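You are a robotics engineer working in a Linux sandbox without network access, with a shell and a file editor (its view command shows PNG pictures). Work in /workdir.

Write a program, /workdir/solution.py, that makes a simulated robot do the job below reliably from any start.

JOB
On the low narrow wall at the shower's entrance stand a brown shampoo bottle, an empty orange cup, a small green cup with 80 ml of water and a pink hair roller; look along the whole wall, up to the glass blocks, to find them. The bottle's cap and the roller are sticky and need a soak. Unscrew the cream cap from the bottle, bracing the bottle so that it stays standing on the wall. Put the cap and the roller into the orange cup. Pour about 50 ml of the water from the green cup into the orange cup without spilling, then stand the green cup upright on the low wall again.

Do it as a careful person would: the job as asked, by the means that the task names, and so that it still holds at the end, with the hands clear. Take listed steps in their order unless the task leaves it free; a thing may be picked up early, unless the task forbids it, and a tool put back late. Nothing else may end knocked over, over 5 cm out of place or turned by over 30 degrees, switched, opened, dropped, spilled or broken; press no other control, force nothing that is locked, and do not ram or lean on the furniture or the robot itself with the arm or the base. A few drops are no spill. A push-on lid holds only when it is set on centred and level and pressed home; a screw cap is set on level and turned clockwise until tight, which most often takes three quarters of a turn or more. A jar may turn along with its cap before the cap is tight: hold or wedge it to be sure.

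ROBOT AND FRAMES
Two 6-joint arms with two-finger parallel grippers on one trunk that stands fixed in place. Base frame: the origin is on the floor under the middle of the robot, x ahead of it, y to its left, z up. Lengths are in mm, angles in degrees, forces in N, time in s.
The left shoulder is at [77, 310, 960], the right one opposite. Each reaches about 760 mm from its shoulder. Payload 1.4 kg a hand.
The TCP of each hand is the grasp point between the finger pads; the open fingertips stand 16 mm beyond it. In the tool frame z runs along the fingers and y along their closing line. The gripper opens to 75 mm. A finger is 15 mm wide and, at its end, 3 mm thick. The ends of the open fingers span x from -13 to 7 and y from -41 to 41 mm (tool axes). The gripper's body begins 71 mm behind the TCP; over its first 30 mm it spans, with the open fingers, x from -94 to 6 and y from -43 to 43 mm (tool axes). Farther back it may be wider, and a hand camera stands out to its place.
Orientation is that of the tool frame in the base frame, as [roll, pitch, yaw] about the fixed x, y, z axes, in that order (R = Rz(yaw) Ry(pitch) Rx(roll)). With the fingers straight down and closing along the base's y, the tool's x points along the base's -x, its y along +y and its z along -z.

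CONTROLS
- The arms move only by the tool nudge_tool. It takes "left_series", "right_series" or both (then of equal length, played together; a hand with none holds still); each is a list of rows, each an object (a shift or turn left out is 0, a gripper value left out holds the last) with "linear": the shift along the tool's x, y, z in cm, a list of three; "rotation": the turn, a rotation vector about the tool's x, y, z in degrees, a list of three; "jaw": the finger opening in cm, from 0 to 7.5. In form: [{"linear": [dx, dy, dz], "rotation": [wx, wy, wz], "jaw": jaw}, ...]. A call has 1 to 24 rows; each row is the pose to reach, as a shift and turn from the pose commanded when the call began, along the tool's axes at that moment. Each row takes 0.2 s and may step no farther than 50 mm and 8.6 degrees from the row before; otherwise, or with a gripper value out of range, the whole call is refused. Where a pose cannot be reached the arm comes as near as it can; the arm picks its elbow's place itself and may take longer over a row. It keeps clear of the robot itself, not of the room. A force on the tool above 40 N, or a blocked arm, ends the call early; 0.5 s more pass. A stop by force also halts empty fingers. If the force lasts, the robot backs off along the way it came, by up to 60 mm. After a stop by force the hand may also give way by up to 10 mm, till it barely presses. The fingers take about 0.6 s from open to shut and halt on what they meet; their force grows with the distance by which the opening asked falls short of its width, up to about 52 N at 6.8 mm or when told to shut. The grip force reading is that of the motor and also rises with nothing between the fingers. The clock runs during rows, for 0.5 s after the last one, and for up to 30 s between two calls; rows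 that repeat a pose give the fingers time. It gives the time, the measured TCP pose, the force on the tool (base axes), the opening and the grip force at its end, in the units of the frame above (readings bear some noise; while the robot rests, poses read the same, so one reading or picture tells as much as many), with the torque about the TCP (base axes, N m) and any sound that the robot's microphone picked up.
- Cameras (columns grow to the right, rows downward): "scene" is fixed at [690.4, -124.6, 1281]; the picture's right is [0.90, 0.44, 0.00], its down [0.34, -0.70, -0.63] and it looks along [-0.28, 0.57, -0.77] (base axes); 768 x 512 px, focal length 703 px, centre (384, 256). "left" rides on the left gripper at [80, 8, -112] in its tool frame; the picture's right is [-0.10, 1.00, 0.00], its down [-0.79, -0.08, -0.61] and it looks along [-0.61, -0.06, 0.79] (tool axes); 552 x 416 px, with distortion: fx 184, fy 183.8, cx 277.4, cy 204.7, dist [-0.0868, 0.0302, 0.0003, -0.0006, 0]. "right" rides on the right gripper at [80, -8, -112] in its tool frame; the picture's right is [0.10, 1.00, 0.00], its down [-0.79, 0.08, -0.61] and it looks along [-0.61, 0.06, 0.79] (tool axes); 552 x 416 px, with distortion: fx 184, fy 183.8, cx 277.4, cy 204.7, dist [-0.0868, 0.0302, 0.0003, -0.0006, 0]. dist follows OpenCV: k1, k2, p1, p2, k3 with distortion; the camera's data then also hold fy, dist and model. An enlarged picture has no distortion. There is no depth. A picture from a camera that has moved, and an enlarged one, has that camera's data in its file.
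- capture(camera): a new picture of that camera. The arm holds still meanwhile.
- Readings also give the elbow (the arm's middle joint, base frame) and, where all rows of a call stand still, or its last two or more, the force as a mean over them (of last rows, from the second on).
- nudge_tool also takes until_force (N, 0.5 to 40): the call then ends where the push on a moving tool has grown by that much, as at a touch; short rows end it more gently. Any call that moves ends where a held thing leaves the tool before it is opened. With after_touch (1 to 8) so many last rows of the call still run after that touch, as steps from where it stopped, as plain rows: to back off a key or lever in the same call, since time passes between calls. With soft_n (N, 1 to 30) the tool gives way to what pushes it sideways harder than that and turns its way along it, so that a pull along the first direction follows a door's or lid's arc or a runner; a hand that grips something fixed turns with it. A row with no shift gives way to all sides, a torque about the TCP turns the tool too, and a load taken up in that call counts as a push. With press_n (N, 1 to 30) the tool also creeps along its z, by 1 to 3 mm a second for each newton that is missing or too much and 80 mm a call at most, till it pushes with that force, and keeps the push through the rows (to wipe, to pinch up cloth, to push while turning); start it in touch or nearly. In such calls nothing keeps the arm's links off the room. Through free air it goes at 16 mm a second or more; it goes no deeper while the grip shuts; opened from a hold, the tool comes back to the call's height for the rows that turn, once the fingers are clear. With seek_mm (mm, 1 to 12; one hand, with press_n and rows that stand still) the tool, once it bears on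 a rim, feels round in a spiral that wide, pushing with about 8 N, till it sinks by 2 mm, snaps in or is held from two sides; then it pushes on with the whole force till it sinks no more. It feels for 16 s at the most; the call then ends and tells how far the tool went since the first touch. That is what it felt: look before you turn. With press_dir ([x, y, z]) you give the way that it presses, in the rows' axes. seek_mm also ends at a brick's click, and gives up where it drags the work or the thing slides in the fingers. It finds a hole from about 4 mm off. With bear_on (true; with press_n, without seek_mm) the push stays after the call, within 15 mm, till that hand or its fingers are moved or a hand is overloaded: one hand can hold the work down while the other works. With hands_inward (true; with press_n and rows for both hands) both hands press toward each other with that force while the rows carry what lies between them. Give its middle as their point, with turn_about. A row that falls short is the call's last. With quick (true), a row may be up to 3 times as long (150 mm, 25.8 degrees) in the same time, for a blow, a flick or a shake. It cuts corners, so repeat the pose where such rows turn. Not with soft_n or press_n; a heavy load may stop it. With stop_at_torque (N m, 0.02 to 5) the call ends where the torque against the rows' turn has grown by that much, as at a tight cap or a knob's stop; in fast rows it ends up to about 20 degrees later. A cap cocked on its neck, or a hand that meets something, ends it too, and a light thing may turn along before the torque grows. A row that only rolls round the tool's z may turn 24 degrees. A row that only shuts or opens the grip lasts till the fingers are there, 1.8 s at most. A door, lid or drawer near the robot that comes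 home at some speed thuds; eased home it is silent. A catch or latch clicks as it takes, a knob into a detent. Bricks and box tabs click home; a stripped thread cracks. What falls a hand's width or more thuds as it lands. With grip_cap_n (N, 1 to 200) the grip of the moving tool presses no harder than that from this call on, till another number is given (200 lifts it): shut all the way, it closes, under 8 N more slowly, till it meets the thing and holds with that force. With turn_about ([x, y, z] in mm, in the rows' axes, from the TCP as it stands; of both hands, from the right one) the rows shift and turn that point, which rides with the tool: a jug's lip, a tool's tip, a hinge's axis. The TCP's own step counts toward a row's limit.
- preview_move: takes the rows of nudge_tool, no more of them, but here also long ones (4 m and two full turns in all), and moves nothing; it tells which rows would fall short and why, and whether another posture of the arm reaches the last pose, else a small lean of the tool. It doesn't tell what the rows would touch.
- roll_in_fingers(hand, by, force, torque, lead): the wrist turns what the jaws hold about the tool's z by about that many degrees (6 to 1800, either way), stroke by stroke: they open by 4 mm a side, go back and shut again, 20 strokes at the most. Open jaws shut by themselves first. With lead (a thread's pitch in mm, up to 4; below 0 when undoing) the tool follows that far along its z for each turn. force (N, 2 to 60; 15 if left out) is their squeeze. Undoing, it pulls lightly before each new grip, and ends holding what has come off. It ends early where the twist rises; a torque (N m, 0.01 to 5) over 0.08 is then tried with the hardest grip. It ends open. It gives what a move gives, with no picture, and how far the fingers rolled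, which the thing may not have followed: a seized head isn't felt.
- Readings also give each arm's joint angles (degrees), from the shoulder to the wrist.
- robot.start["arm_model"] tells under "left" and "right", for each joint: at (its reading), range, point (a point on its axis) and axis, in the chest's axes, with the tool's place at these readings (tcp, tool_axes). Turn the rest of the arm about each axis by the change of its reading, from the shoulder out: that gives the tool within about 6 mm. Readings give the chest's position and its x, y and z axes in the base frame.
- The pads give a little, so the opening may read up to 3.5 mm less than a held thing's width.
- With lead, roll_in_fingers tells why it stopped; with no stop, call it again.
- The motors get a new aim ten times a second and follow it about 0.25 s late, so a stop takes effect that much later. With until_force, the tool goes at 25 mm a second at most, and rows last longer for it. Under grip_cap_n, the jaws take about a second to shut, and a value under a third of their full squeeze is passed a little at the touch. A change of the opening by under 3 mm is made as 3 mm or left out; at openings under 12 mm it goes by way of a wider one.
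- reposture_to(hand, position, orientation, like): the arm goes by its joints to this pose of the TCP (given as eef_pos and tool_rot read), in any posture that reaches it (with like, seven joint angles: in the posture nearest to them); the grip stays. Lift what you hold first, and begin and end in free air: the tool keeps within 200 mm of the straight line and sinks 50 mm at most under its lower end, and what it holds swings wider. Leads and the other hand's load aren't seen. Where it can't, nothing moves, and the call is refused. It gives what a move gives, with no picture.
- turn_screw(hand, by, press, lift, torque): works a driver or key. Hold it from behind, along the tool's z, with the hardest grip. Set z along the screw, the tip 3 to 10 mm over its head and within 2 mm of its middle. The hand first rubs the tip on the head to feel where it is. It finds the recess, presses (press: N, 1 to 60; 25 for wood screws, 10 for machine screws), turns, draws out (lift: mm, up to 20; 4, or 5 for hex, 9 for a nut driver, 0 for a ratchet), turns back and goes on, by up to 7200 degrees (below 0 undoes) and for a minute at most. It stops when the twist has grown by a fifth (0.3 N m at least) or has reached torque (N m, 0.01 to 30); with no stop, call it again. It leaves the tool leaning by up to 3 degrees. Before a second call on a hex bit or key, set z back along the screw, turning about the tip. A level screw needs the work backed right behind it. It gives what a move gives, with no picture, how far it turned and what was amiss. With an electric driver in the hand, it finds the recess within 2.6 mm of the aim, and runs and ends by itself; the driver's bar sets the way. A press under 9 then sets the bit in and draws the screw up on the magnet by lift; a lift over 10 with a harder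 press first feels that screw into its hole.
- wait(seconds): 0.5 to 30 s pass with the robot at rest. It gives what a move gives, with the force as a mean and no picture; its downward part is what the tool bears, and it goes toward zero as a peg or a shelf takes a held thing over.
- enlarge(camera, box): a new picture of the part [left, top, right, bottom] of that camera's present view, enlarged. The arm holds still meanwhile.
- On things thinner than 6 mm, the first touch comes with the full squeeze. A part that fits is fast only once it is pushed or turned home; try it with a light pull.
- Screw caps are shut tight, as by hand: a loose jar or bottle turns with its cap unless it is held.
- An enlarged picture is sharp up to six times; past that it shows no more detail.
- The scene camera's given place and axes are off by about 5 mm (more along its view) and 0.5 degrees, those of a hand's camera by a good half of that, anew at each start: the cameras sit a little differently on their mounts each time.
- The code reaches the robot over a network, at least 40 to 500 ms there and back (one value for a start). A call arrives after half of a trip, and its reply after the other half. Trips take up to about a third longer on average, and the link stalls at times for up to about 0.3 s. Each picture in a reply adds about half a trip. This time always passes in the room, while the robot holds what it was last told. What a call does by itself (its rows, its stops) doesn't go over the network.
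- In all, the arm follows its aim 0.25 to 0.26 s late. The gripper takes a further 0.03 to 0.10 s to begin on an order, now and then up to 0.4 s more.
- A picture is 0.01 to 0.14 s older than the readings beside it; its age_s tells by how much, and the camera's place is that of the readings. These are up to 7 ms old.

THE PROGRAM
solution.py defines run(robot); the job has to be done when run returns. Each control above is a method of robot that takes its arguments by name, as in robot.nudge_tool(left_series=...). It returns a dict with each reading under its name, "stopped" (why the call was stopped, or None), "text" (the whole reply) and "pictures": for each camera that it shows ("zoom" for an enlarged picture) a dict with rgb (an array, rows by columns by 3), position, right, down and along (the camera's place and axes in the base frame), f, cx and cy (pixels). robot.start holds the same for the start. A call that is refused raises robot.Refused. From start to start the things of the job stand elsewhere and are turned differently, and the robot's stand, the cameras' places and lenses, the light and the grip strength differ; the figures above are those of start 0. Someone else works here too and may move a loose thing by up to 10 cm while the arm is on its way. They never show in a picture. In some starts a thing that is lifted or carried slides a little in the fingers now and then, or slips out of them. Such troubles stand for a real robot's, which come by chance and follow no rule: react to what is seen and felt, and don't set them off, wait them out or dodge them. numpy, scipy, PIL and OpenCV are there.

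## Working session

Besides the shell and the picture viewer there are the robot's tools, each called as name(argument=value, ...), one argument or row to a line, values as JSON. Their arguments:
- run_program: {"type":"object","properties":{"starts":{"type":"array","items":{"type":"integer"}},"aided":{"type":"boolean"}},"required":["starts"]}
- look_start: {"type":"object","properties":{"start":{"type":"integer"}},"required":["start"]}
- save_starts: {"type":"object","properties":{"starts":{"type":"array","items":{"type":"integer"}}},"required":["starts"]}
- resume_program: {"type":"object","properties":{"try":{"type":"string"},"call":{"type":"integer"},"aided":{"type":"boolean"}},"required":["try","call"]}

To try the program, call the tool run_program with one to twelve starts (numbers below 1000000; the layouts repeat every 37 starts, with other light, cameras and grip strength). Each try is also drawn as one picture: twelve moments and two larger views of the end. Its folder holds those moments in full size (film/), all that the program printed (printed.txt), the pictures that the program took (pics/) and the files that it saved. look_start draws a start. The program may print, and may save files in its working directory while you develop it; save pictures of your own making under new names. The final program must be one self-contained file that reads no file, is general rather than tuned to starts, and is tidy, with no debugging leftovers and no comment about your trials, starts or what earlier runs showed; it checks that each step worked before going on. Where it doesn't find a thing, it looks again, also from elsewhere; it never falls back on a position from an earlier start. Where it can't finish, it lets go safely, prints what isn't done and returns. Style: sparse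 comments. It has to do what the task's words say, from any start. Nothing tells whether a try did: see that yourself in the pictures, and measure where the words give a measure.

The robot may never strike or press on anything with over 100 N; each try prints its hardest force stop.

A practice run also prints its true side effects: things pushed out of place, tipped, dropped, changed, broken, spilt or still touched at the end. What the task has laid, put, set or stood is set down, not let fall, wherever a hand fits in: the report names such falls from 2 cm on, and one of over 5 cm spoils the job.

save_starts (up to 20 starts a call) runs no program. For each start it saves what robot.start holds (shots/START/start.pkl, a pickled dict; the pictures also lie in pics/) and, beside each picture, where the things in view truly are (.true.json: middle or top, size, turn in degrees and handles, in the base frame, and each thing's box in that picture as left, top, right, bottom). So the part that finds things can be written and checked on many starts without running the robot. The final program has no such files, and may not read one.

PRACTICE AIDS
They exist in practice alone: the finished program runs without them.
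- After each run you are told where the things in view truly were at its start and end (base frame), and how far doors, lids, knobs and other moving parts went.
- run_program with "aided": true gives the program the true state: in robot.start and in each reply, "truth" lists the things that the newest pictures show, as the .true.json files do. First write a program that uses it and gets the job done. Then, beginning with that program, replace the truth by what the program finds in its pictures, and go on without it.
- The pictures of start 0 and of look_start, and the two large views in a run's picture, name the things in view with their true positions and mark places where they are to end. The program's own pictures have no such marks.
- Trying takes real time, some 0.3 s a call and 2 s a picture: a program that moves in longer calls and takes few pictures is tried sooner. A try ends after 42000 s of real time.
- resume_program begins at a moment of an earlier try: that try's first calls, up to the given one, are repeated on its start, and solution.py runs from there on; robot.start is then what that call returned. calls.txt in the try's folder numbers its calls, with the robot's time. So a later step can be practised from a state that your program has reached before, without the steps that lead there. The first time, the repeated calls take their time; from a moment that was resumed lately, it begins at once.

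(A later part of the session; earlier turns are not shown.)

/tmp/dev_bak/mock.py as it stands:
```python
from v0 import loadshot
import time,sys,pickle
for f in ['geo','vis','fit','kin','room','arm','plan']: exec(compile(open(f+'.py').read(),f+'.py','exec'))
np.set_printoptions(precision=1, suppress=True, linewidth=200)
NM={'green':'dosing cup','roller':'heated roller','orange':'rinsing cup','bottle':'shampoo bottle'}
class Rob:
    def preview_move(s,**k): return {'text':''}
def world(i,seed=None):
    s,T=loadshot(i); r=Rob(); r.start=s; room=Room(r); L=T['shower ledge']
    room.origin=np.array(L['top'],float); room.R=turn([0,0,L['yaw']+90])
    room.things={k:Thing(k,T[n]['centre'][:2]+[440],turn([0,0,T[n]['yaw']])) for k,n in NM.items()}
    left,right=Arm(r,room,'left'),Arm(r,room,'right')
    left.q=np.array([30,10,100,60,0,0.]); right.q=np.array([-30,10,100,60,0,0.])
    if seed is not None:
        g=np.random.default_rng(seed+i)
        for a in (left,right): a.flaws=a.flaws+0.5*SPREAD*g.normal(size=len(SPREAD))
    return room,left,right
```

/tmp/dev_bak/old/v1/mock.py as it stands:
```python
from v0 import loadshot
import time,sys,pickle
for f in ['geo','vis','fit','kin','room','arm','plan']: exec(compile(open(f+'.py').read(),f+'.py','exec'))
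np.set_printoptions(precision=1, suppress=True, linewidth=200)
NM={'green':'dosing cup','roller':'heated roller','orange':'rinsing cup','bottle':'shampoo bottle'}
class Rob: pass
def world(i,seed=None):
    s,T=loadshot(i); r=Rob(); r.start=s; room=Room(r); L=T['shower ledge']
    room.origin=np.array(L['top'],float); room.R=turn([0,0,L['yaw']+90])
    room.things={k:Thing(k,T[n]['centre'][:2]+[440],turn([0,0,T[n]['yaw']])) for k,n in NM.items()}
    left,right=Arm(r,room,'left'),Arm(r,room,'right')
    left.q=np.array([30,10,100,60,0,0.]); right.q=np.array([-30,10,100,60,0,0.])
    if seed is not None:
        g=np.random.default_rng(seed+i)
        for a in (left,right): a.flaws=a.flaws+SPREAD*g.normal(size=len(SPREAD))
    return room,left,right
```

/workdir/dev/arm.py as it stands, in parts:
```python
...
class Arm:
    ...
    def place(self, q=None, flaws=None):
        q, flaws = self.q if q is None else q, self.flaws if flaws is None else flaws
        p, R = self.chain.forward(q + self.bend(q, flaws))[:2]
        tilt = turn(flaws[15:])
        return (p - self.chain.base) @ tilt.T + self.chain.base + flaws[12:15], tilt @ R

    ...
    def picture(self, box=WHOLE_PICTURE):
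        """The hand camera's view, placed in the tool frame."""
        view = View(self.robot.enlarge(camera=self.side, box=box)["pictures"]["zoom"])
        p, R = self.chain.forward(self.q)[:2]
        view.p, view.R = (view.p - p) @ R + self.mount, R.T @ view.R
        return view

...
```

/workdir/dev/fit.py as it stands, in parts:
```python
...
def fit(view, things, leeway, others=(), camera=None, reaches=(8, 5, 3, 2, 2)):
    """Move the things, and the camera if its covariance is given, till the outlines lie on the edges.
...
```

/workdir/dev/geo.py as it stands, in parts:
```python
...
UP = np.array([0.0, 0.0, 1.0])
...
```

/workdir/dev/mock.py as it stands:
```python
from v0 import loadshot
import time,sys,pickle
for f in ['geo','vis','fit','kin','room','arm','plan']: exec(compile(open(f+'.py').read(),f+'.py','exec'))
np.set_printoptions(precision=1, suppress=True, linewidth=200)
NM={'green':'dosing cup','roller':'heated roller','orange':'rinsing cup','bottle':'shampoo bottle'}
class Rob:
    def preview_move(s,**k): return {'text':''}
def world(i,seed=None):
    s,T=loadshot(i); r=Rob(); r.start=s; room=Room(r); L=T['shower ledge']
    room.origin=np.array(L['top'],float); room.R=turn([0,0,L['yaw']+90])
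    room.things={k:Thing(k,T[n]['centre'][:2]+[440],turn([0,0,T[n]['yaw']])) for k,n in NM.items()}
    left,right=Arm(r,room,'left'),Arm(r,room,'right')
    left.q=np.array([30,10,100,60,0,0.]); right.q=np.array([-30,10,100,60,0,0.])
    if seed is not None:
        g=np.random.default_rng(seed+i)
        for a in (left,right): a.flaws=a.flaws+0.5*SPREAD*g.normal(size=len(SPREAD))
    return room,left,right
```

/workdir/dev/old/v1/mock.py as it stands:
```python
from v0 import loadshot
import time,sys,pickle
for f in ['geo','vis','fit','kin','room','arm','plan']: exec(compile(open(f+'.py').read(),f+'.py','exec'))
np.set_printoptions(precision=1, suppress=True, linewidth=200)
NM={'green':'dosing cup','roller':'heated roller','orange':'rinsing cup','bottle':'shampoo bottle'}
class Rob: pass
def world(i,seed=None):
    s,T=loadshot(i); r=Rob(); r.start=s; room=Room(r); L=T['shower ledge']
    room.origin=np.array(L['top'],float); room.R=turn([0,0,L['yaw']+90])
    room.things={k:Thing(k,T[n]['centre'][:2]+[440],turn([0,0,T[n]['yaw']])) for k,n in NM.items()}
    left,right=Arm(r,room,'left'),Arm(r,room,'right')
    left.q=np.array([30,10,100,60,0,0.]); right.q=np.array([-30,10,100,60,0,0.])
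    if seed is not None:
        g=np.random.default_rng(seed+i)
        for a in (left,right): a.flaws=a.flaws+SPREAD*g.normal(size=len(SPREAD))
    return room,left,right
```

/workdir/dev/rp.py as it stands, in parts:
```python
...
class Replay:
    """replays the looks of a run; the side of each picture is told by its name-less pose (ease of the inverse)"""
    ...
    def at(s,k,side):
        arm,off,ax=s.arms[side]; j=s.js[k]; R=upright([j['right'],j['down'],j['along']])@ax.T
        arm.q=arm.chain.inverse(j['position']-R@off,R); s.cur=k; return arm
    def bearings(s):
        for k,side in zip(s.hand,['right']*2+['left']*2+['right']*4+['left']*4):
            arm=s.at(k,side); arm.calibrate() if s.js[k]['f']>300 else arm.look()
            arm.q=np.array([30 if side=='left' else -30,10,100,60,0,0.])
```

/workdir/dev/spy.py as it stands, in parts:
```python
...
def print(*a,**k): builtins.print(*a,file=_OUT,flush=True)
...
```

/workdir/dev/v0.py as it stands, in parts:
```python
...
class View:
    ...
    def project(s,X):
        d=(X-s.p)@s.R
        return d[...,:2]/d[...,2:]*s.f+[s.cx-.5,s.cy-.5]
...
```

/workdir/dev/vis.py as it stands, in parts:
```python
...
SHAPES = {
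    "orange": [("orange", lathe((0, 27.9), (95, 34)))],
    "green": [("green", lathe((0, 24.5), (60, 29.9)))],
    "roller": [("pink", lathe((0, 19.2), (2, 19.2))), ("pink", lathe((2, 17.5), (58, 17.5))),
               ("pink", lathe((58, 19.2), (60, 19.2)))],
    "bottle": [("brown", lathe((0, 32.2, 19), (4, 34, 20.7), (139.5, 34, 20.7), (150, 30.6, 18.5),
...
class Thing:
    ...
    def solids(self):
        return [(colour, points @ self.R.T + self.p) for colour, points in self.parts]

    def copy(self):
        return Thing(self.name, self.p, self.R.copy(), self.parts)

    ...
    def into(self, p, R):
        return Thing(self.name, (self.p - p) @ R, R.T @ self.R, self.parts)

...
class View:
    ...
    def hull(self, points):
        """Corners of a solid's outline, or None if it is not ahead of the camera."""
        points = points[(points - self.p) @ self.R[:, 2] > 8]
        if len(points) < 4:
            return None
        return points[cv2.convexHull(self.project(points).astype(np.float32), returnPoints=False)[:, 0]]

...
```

View /tmp/a.png

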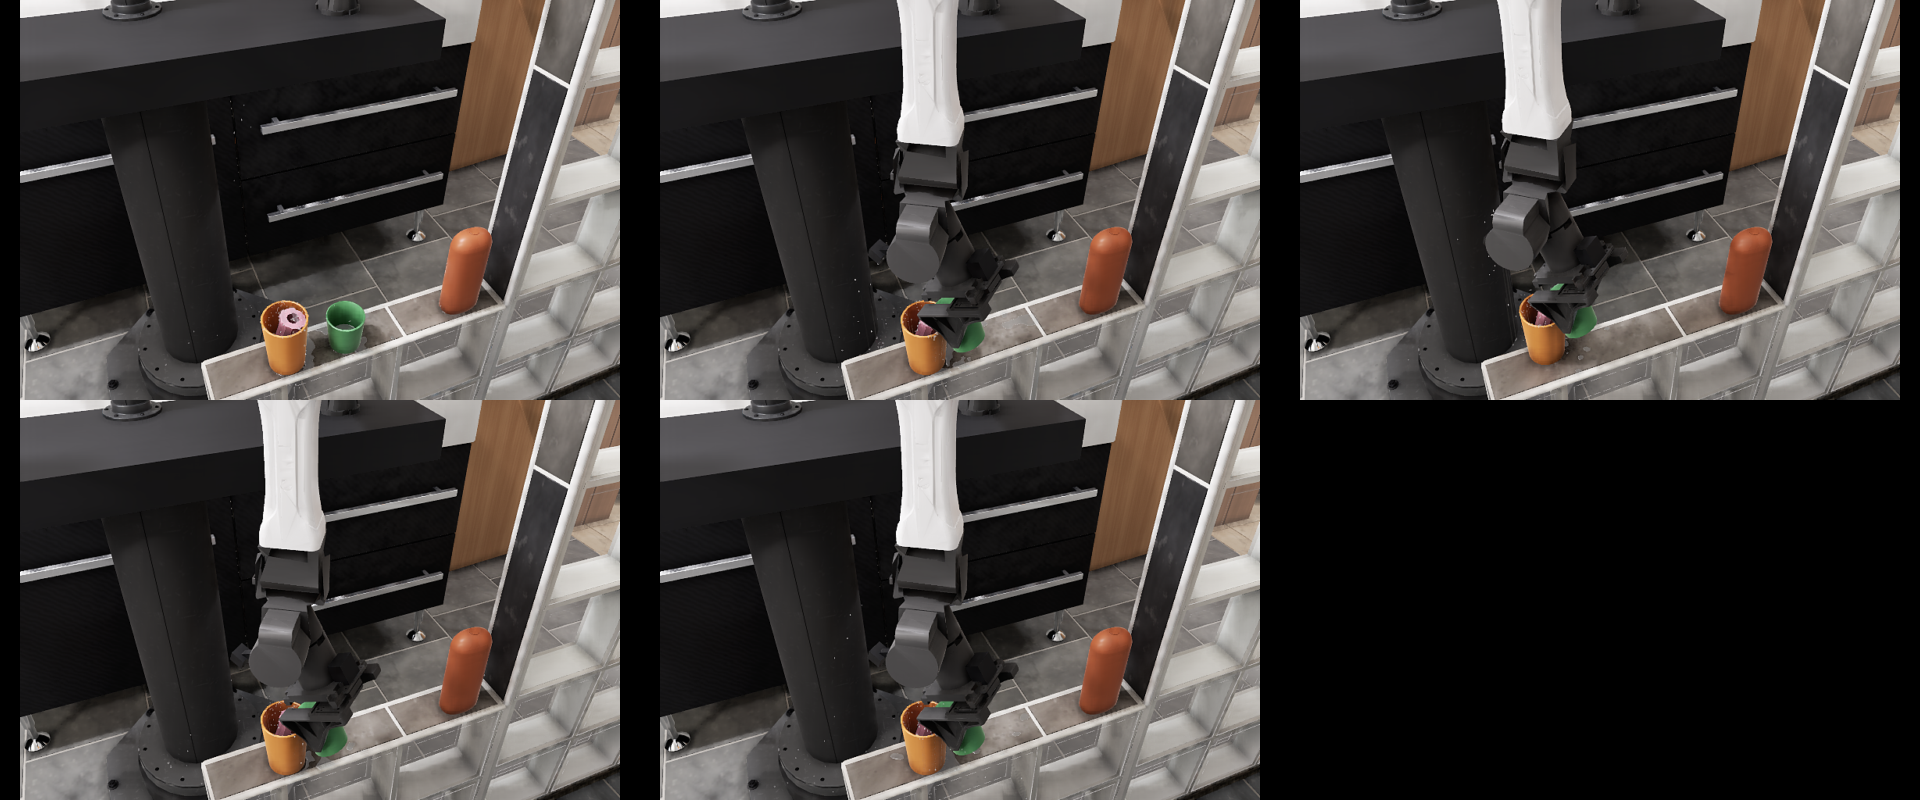

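```bash
cd /workdir/dev && cat t_282.py; echo ----; cat t_wh.py; echo ----; cat t_ws.py; echo; cat t_all.py; cat ed.py; python3 - <<'P'
import cv2,numpy as np,glob
d='/workdir/runs/061_start265/pics/'
ims=[]
ks=sorted(int(f[len(d):].split('_')[0]) for f in glob.glob(d+'*zoom.png'))
sel=[k for k in ks if 270<k<325]+[375,444,509]
for k in sel[:20]:
    im=cv2.resize(cv2.imread(d+'%03d_zoom.png'%k),(384,288)); cv2.putText(im,str(k),(4,20),0,0.7,(0,0,255),2); ims.append(im)
while len(ims)%5: ims.append(0*ims[0])
cv2.imwrite('/tmp/a.png',np.vstack([np.hstack(ims[i:i+5]) for i in range(0,len(ims),5)]))
P
```

```text
from mock import *
import glob,json
def pic(f):
    j=json.load(open(f[:-3]+'json')); j['rgb']=cv2.imread(f)[...,::-1]; return j
fs=sorted(glob.glob('/workdir/runs/061_start282/pics/*scene.png'))
ims=[]
for f in fs[1:4]:
    view=View(pic(f)); heading=room_bearing(view); found=[]
    spots = grid(np.arange(180, 820, 6), np.arange(-500, 700, 6), [WALL_HEIGHT])
    for name in STANDING: found += filter(None, [find(view, Thing(name, UP), spots, found)])
    for thing in found:
        for _, points in thing.solids(): view.paint(view.free, points, 0, 2)
    score,m,R=find_wall(view,heading,found)
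    print(f[-14:],round(heading,1),[(t.name,t.p[:2]) for t in found],round(score,2),m,R is not None and bearing(R[:,0]))
    im=view.raw[...,::-1].copy()
    if R is not None:
        c=m+np.array([[-255,-40,0],[245,-40,0],[245,40,0],[-255,40,0]])@R.T
        cv2.polylines(im,[view.project(c).round().astype(np.int32)],True,(0,255,0),1)
    ims.append(im)
cv2.imwrite('/tmp/p.png',cv2.resize(ims[-1],None,fx=1.7,fy=1.7))
----
from mock import *
import glob,json,re
def pic(f):
    j=json.load(open(f[:-3]+'json')); j['rgb']=cv2.imread(f)[...,::-1]; return j
s0,T=loadshot(0)
for d in sorted(glob.glob('/workdir/runs/06[01]_*'))[int(sys.argv[1])::2]:
    if '282' in d: continue
    d+='/pics/'
    eye=np.array(json.load(open(d+'000_scene.json'))['position'])
    zs=sorted(glob.glob(d+'*zoom.png'))[:18]; sc=sorted(glob.glob(d+'*scene.png'))
    class Rb:
        start=s0; cur=None
        def capture(s,camera): return {'pictures':{'scene':pic(sc[-1])}}
        def enlarge(s,**k): return {'pictures':{'zoom':pic(s.cur)}}
    r=Rb(); room=Room(r); room.locate_wall()
    js=[json.load(open(f[:-3]+'json')) for f in zs]
    scz=[f for f,j in zip(zs,js) if np.linalg.norm(j['position']-eye)<1]
    r.cur=scz[1]; room.survey(STANDING)
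    arms={}
    for side in 'right','left':
        arm=Arm(r,room,side); room.arms=[]
        v=View(s0['pictures'][side]); p,R=arm.chain.forward(arm.q)[:2]; arms[side]=arm,(v.p-p)@R,R.T@v.R
    hand=[(f,j) for f,j in zip(zs,js) if np.linalg.norm(j['position']-eye)>1 and j['f']<400]
    out=[]
    for n,(f,j) in enumerate(hand[:6]):
        side=['right','left','right','right','left','left'][n]; arm,off,ax=arms[side]
        v=View(pic(f)); R=v.R@ax.T; arm.q=arm.chain.inverse(v.p-R@off,R); r.cur=f
        view,m=arm.look()
        if n<2: continue
        for thing in room.things.values():
            for _, points in thing.solids(): view.paint(view.free, points, 0, 2)
        sc_,mid,R=find_wall(view,bearing(room.R[:,0]),list(room.things.values()))
        out.append((side[0],sum(map(sound,m.values())),round(float(sc_),1),*room.local(mid)[:2].round().astype(int).tolist()) if R is not None else None)
    print(d[-18:-6],round(room.wall_score,1),out,flush=True)
----
from mock import *
import glob,json,os
ids=sorted(int(d) for d in os.listdir('/workdir/shots') if d.isdigit())[int(sys.argv[1])::2]
for i in ids:
    s,T=loadshot(i)
    class Rb:
        def capture(q,camera): return {'pictures':{'scene':s['pictures']['scene']}}
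    room=Room(Rb()); room.wall_score=0; ok=room.locate_wall(); L=T['shower ledge']
    if not ok: print(i,'none'); continue
    e=(room.origin-L['top'])@room.R
    print(i,round(room.wall_score,2),e[:2],round(wrap(bearing(room.R[:,0])-L['yaw']-90),1),room.local(room.eye.p),flush=True)

from mock import *
import os
G=lambda g:f'{g.arm.side[0]}{g.grip.width}h{g.grip.height}/{g.heading:.0f}/{g.pitch:.0f}'
def show(room,s):
    t=room.things[s.goal.name]
    print(f' {t.name[0]}{room.along(t):.0f}>{room.along(s.goal):.0f} {G(s.grasp)}'+(f' LIFT' if s.lift>6 else '')+f' m{s.mark:.0f}',end=';')
    room.things[t.name]=t.moved(s.goal.p,s.yaw)
def back(k):
    if astray(room.things[k],homes[k]):
        for s in plan_return(room,homes,k): show(room,s)
for i in (map(int,sys.argv[1:]) if sys.argv[1:] else range(37)):
    room,L,Rr=world(i,int(os.environ.get('SEED',0))); room.roller_top=np.r_[10*aim(i*77.0,0)[:2,2],0]; homes={k:room.things[k] for k in('bottle','orange')}; t0=time.time()
    print(i,end='')
    try:
        shifts,holder,stance=plan_opening(room,homes,4)
        for s in shifts: show(room,s)
        if holder is None:
            print(' RETREAT',end=''); shifts,holder,stance=plan_opening(room,homes,0.3)
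            for s in shifts: show(room,s)
        print(' BRACE',holder.side[0],*np.round(stance[:3]).astype(int),'!'*len(plan_opening(room,homes,0.3)[0]),end='')
        b=room.things['bottle']; b.parts=b.parts[:1]; room.cap_tight=False; turner=L if holder is Rr else Rr
        with supposing(turner,held=Thing('cap',[0,0,17.4],aim(0,90).T),opening=30):
            if not plan_dip(turner,2,(0,-10,10,-20,-30)): print(' NODIP',end='')
        back('bottle')
        shifts,g=plan_access(room,homes,'roller',lambda least:plan_drop(room,'roller',23,least))
        for s in shifts: show(room,s)
        print(' ROL',G(g),end=''); del room.things['roller']
        shifts,(g,*r)=plan_access(room,homes,'green',lambda least:plan_pour(room,69,least))
        for s in shifts: show(room,s)
        print(' POUR',G(g),*map(int,r),end=''); back('orange'); back('bottle'); print(' ASTRAY'*any(astray(room.things[k],homes[k]) for k in homes),end='')
        print(f' {time.time()-t0:.0f}s',flush=True)
    except Trouble as e: print(' TROUBLE',e,f'{time.time()-t0:.1f}s',flush=True)
class Ed:
    def __init__(s,f): s.f=f; s.s=open(f).read()
    def rep(s,a,b,n=1):
        assert s.s.count(a)==n,(s.s.count(a),a); s.s=s.s.replace(a,b); return s
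    def cut(s,a,b,new):
        i=s.s.index(a); j=s.s.index(b,i) if b else len(s.s); s.s=s.s[:i]+new+s.s[j:]; return s
    def __enter__(s): return s
    def __exit__(s,t,*a):
        if t is None: open(s.f,'w').write(s.s)
```

View /tmp/a.png

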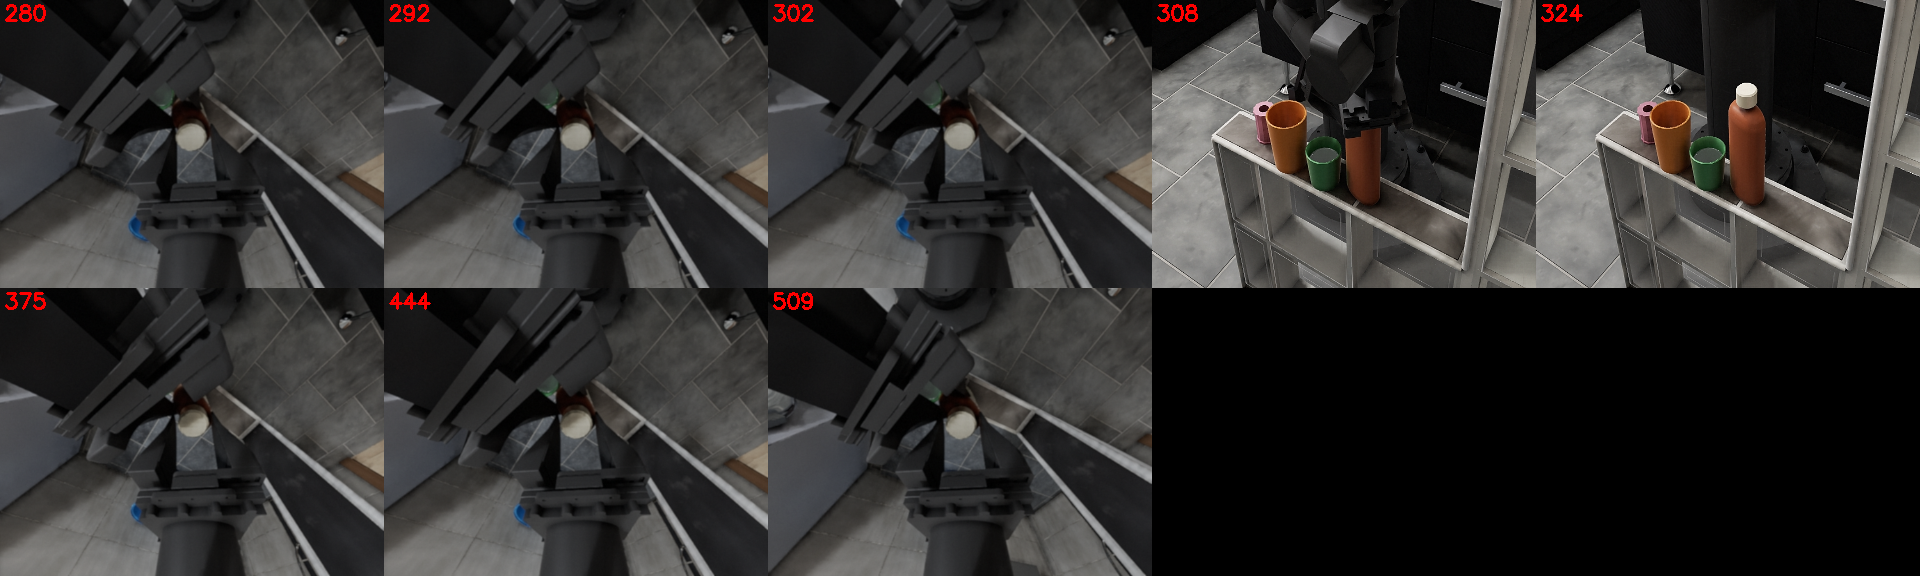

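```bash
cd /workdir/dev && cat > t_265.py <<'P'
from rp import *
r=Replay('061_start265'); r.bearings(); arm=r.left
print(arm.mount,r.right.mount)
ims=[]
for k in [k for k in r.hand if 235<k<305]+[366,375,444,509]+[k for k in r.hand if 560<k<640]:
    if k not in r.js: continue
    arm=r.at(k,'left'); view=arm.picture(); p,R=arm.place()
    if R[2,2]>-0.9: continue
    b=Thing('bottle',p-182*UP,parts=SHAPES['bottle'][1:]).into(p,R); b0=b.copy()
    (m,),_=fit(view,[b],[[6,6,6,0,0,0]],reaches=(8,5,3,2,2))
    print(k,'TCP minus grip point (world)',-R@(b.p-b0.p),'tool',b.p-b0.p,m,'pitch',round(np.degrees(np.arctan2(-R[2,2],-R[2,0])),1),arm.q)
    im=view.raw[...,::-1].copy(); S=5; im=cv2.resize(cv2.convertScaleAbs(im,alpha=1.8),None,fx=S,fy=S,interpolation=cv2.INTER_CUBIC)
    for t,c in (b0,(0,0,255)),(b,(0,255,0)):
        cv2.polylines(im,[((view.project(view.hull(t.solids()[0][1]))+.5)*S).round().astype(np.int32)],True,c,1)
    im=im[130*S:260*S,215*S:340*S]; cv2.putText(im,str(k),(4,30),0,1,(0,0,255),2); ims.append(cv2.resize(im,(375,390)))
ims=ims[:20]
while len(ims)%5: ims.append(0*ims[0])
cv2.imwrite('/tmp/a.png',np.vstack([np.hstack(ims[i:i+5]) for i in range(0,len(ims),5)]))
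P
python3 t_265.py; awk '$1>245 && $1<285' ../runs/061_start265/calls.txt | tr '\n' ';'
```

```text
[-2.6 -0.7  1.2] [-4.1 -2.2  2.5]
245 TCP minus grip point (world) [0. 0. 0.] tool [0. 0. 0.] Match(share=0.0, hits=0, total=44) pitch 100.2 [  0.2  45.4 111.1  30.4  -9.  -41.5]
250 TCP minus grip point (world) [4.2 0.4 0.9] tool [3.2 2.4 1.5] Match(share=0.022727272727272728, hits=1, total=44) pitch 100.2 [ -0.4  53.8 109.8  23.6  -8.8 -42.3]
252 TCP minus grip point (world) [ 4.4 -0.2  2.8] tool [2.6 3.  3.4] Match(share=0.27906976744186046, hits=12, total=43) pitch 100.5 [ -1.   58.8 109.1  19.2  -9.2 -42.7]
255 TCP minus grip point (world) [-3.  -4.   8.1] tool [-6.2  1.1  7.1] Match(share=0.4878048780487805, hits=20, total=41) pitch 100.3 [ -1.6  63.6 107.5  16.   -9.  -43.1]
269 TCP minus grip point (world) [-5.9 -1.6  4.8] tool [-6.3 -2.7  3.7] Match(share=0.5, hits=21, total=42) pitch 100.5 [ -1.2  64.7 106.8  16.2  -8.7 -43.4]
280 TCP minus grip point (world) [-5.4 -1.   4.3] tool [-5.4 -2.8  3.3] Match(share=0.5, hits=21, total=42) pitch 100.5 [ -1.1  64.5 106.9  16.1  -8.8 -43.1]
292 TCP minus grip point (world) [-4.9 -1.7  5.7] tool [-5.8 -1.9  4.8] Match(share=0.5, hits=21, total=42) pitch 100.2 [ -1.   64.3 107.1  15.7  -9.  -43.1]
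302 TCP minus grip point (world) [-3.8 -0.8  4.8] tool [-4.2 -1.9  4.1] Match(share=0.4523809523809524, hits=19, total=42) pitch 100.2 [ -1.2  64.1 107.   16.1  -8.7 -43.5]
375 TCP minus grip point (world) [-4.3 -2.9  8.3] tool [-6.5 -0.6  7.2] Match(share=0.6341463414634146, hits=26, total=41) pitch 99.8 [ -1.5  64.2 106.8  15.7  -8.7 -43.1]
444 TCP minus grip point (world) [-3.5 -1.5  3.1] tool [-4.2 -1.1  2.4] Match(share=0.4883720930232558, hits=21, total=43) pitch 99.9 [ -1.5  65.3 105.9  15.5  -8.8 -43.2]
509 TCP minus grip point (world) [-6.3 -2.9  6.9] tool [-8.  -0.6  5.5] Match(share=0.6097560975609756, hits=25, total=41) pitch 100.3 [ -3.6  65.5 103.5  19.   -7.7 -35. ]
562 TCP minus grip point (world) [1.  0.3 0.3] tool [0.9 0.4 0.4] Match(share=0.0, hits=0, total=44) pitch 99.7 [  0.4  55.7 107.6  23.3  -8.6 -41.3]
569 TCP minus grip point (world) [-1.   0.1 -0.2] tool [-0.6 -0.7 -0.3] Match(share=0.022727272727272728, hits=1, total=44) pitch 100.3 [ -0.7  54.3 109.1  23.6  -9.1 -42.5]
572 TCP minus grip point (world) [3.  1.5 3.3] tool [2.6 0.7 3.9] Match(share=0.2682926829268293, hits=11, total=41) pitch 100.6 [ -1.3  59.2 108.3  19.9  -9.1 -42.8]
576 TCP minus grip point (world) [-2.9 -2.7  4.8] tool [-4.7  0.2  4. ] Match(share=0.5476190476190477, hits=23, total=42) pitch 100.3 [ -1.8  63.7 107.2  16.1  -9.1 -43.3]
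585 TCP minus grip point (world) [-5.4 -1.   1.9] tool [-5.  -2.8  1. ] Match(share=0.4418604651162791, hits=19, total=43) pitch 100.5 [ -1.8  63.9 107.4  16.2  -8.9 -43.9]
596 TCP minus grip point (world) [-0.5  2.4 -7.2] tool [ 4.1 -0.4 -6.3] Match(share=1.0, hits=46, total=46) pitch 103.8 [  2.5  32.4 133.2   8.7 -15.6 -99. ]
608 TCP minus grip point (world) [ 0.4  2.3 -6.5] tool [ 3.4 -0.4 -6.1] Match(share=0.9347826086956522, hits=43, total=46) pitch 100.1 [-24.4  72.4 102.1   3.9 -12.7 -96.5]
611 TCP minus grip point (world) [ 0.4  2.3 -6.7] tool [ 3.4 -0.4 -6.2] Match(share=0.9782608695652174, hits=45, total=46) pitch 100.1 [-23.5  71.1 104.2   3.2 -12.7 -95.5]
617 TCP minus grip point (world) [ 0.4  2.3 -6.8] tool [ 3.4 -0.4 -6.3] Match(share=0.9782608695652174, hits=45, total=46) pitch 100.1 [-23.9  74.9 101.9   2.  -12.7 -95.5]
628 TCP minus grip point (world) [0. 0. 0.] tool [0. 0. 0.] Match(share=0.0, hits=0, total=44) pitch 99.9 [-13.4  65.5 100.7  15.9 -11.9 -75.5]
629 TCP minus grip point (world) [0. 0. 0.] tool [0. 0. 0.] Match(share=0.0, hits=0, total=0) pitch 99.9 [-13.4  65.5 100.7  15.8 -11.9 -75.6]
246 353.6 s nudge_tool;247 356.3 s nudge_tool;248 359.6 s nudge_tool;249 363.0 s nudge_tool;250 365.2 s nudge_tool;251 367.3 s nudge_tool;252 368.9 s nudge_tool;253 373.5 s nudge_tool;254 373.5 s enlarge;255 375.0 s nudge_tool;256 377.6 s nudge_tool;257 381.0 s nudge_tool;258 384.4 s nudge_tool;259 386.5 s nudge_tool;260 388.7 s nudge_tool;261 390.1 s nudge_tool;262 394.6 s nudge_tool;263 394.7 s enlarge;264 396.2 s nudge_tool;265 397.2 s nudge_tool;266 398.5 s nudge_tool;267 400.1 s wait;268 400.1 s enlarge;269 403.2 s nudge_tool;270 404.5 s nudge_tool;271 404.6 s preview_move;272 407.4 s nudge_tool;273 409.5 s nudge_tool;274 410.9 s nudge_tool;275 411.0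 s preview_move;276 415.3 s nudge_tool;277 415.7 s preview_move;278 419.1 s nudge_tool;279 422.4 s nudge_tool;280 422.7 s preview_move;281 427.5 s nudge_tool;282 432.2 s nudge_tool;283 432.3 s enlarge;284 434.1 s nudge_tool;
```

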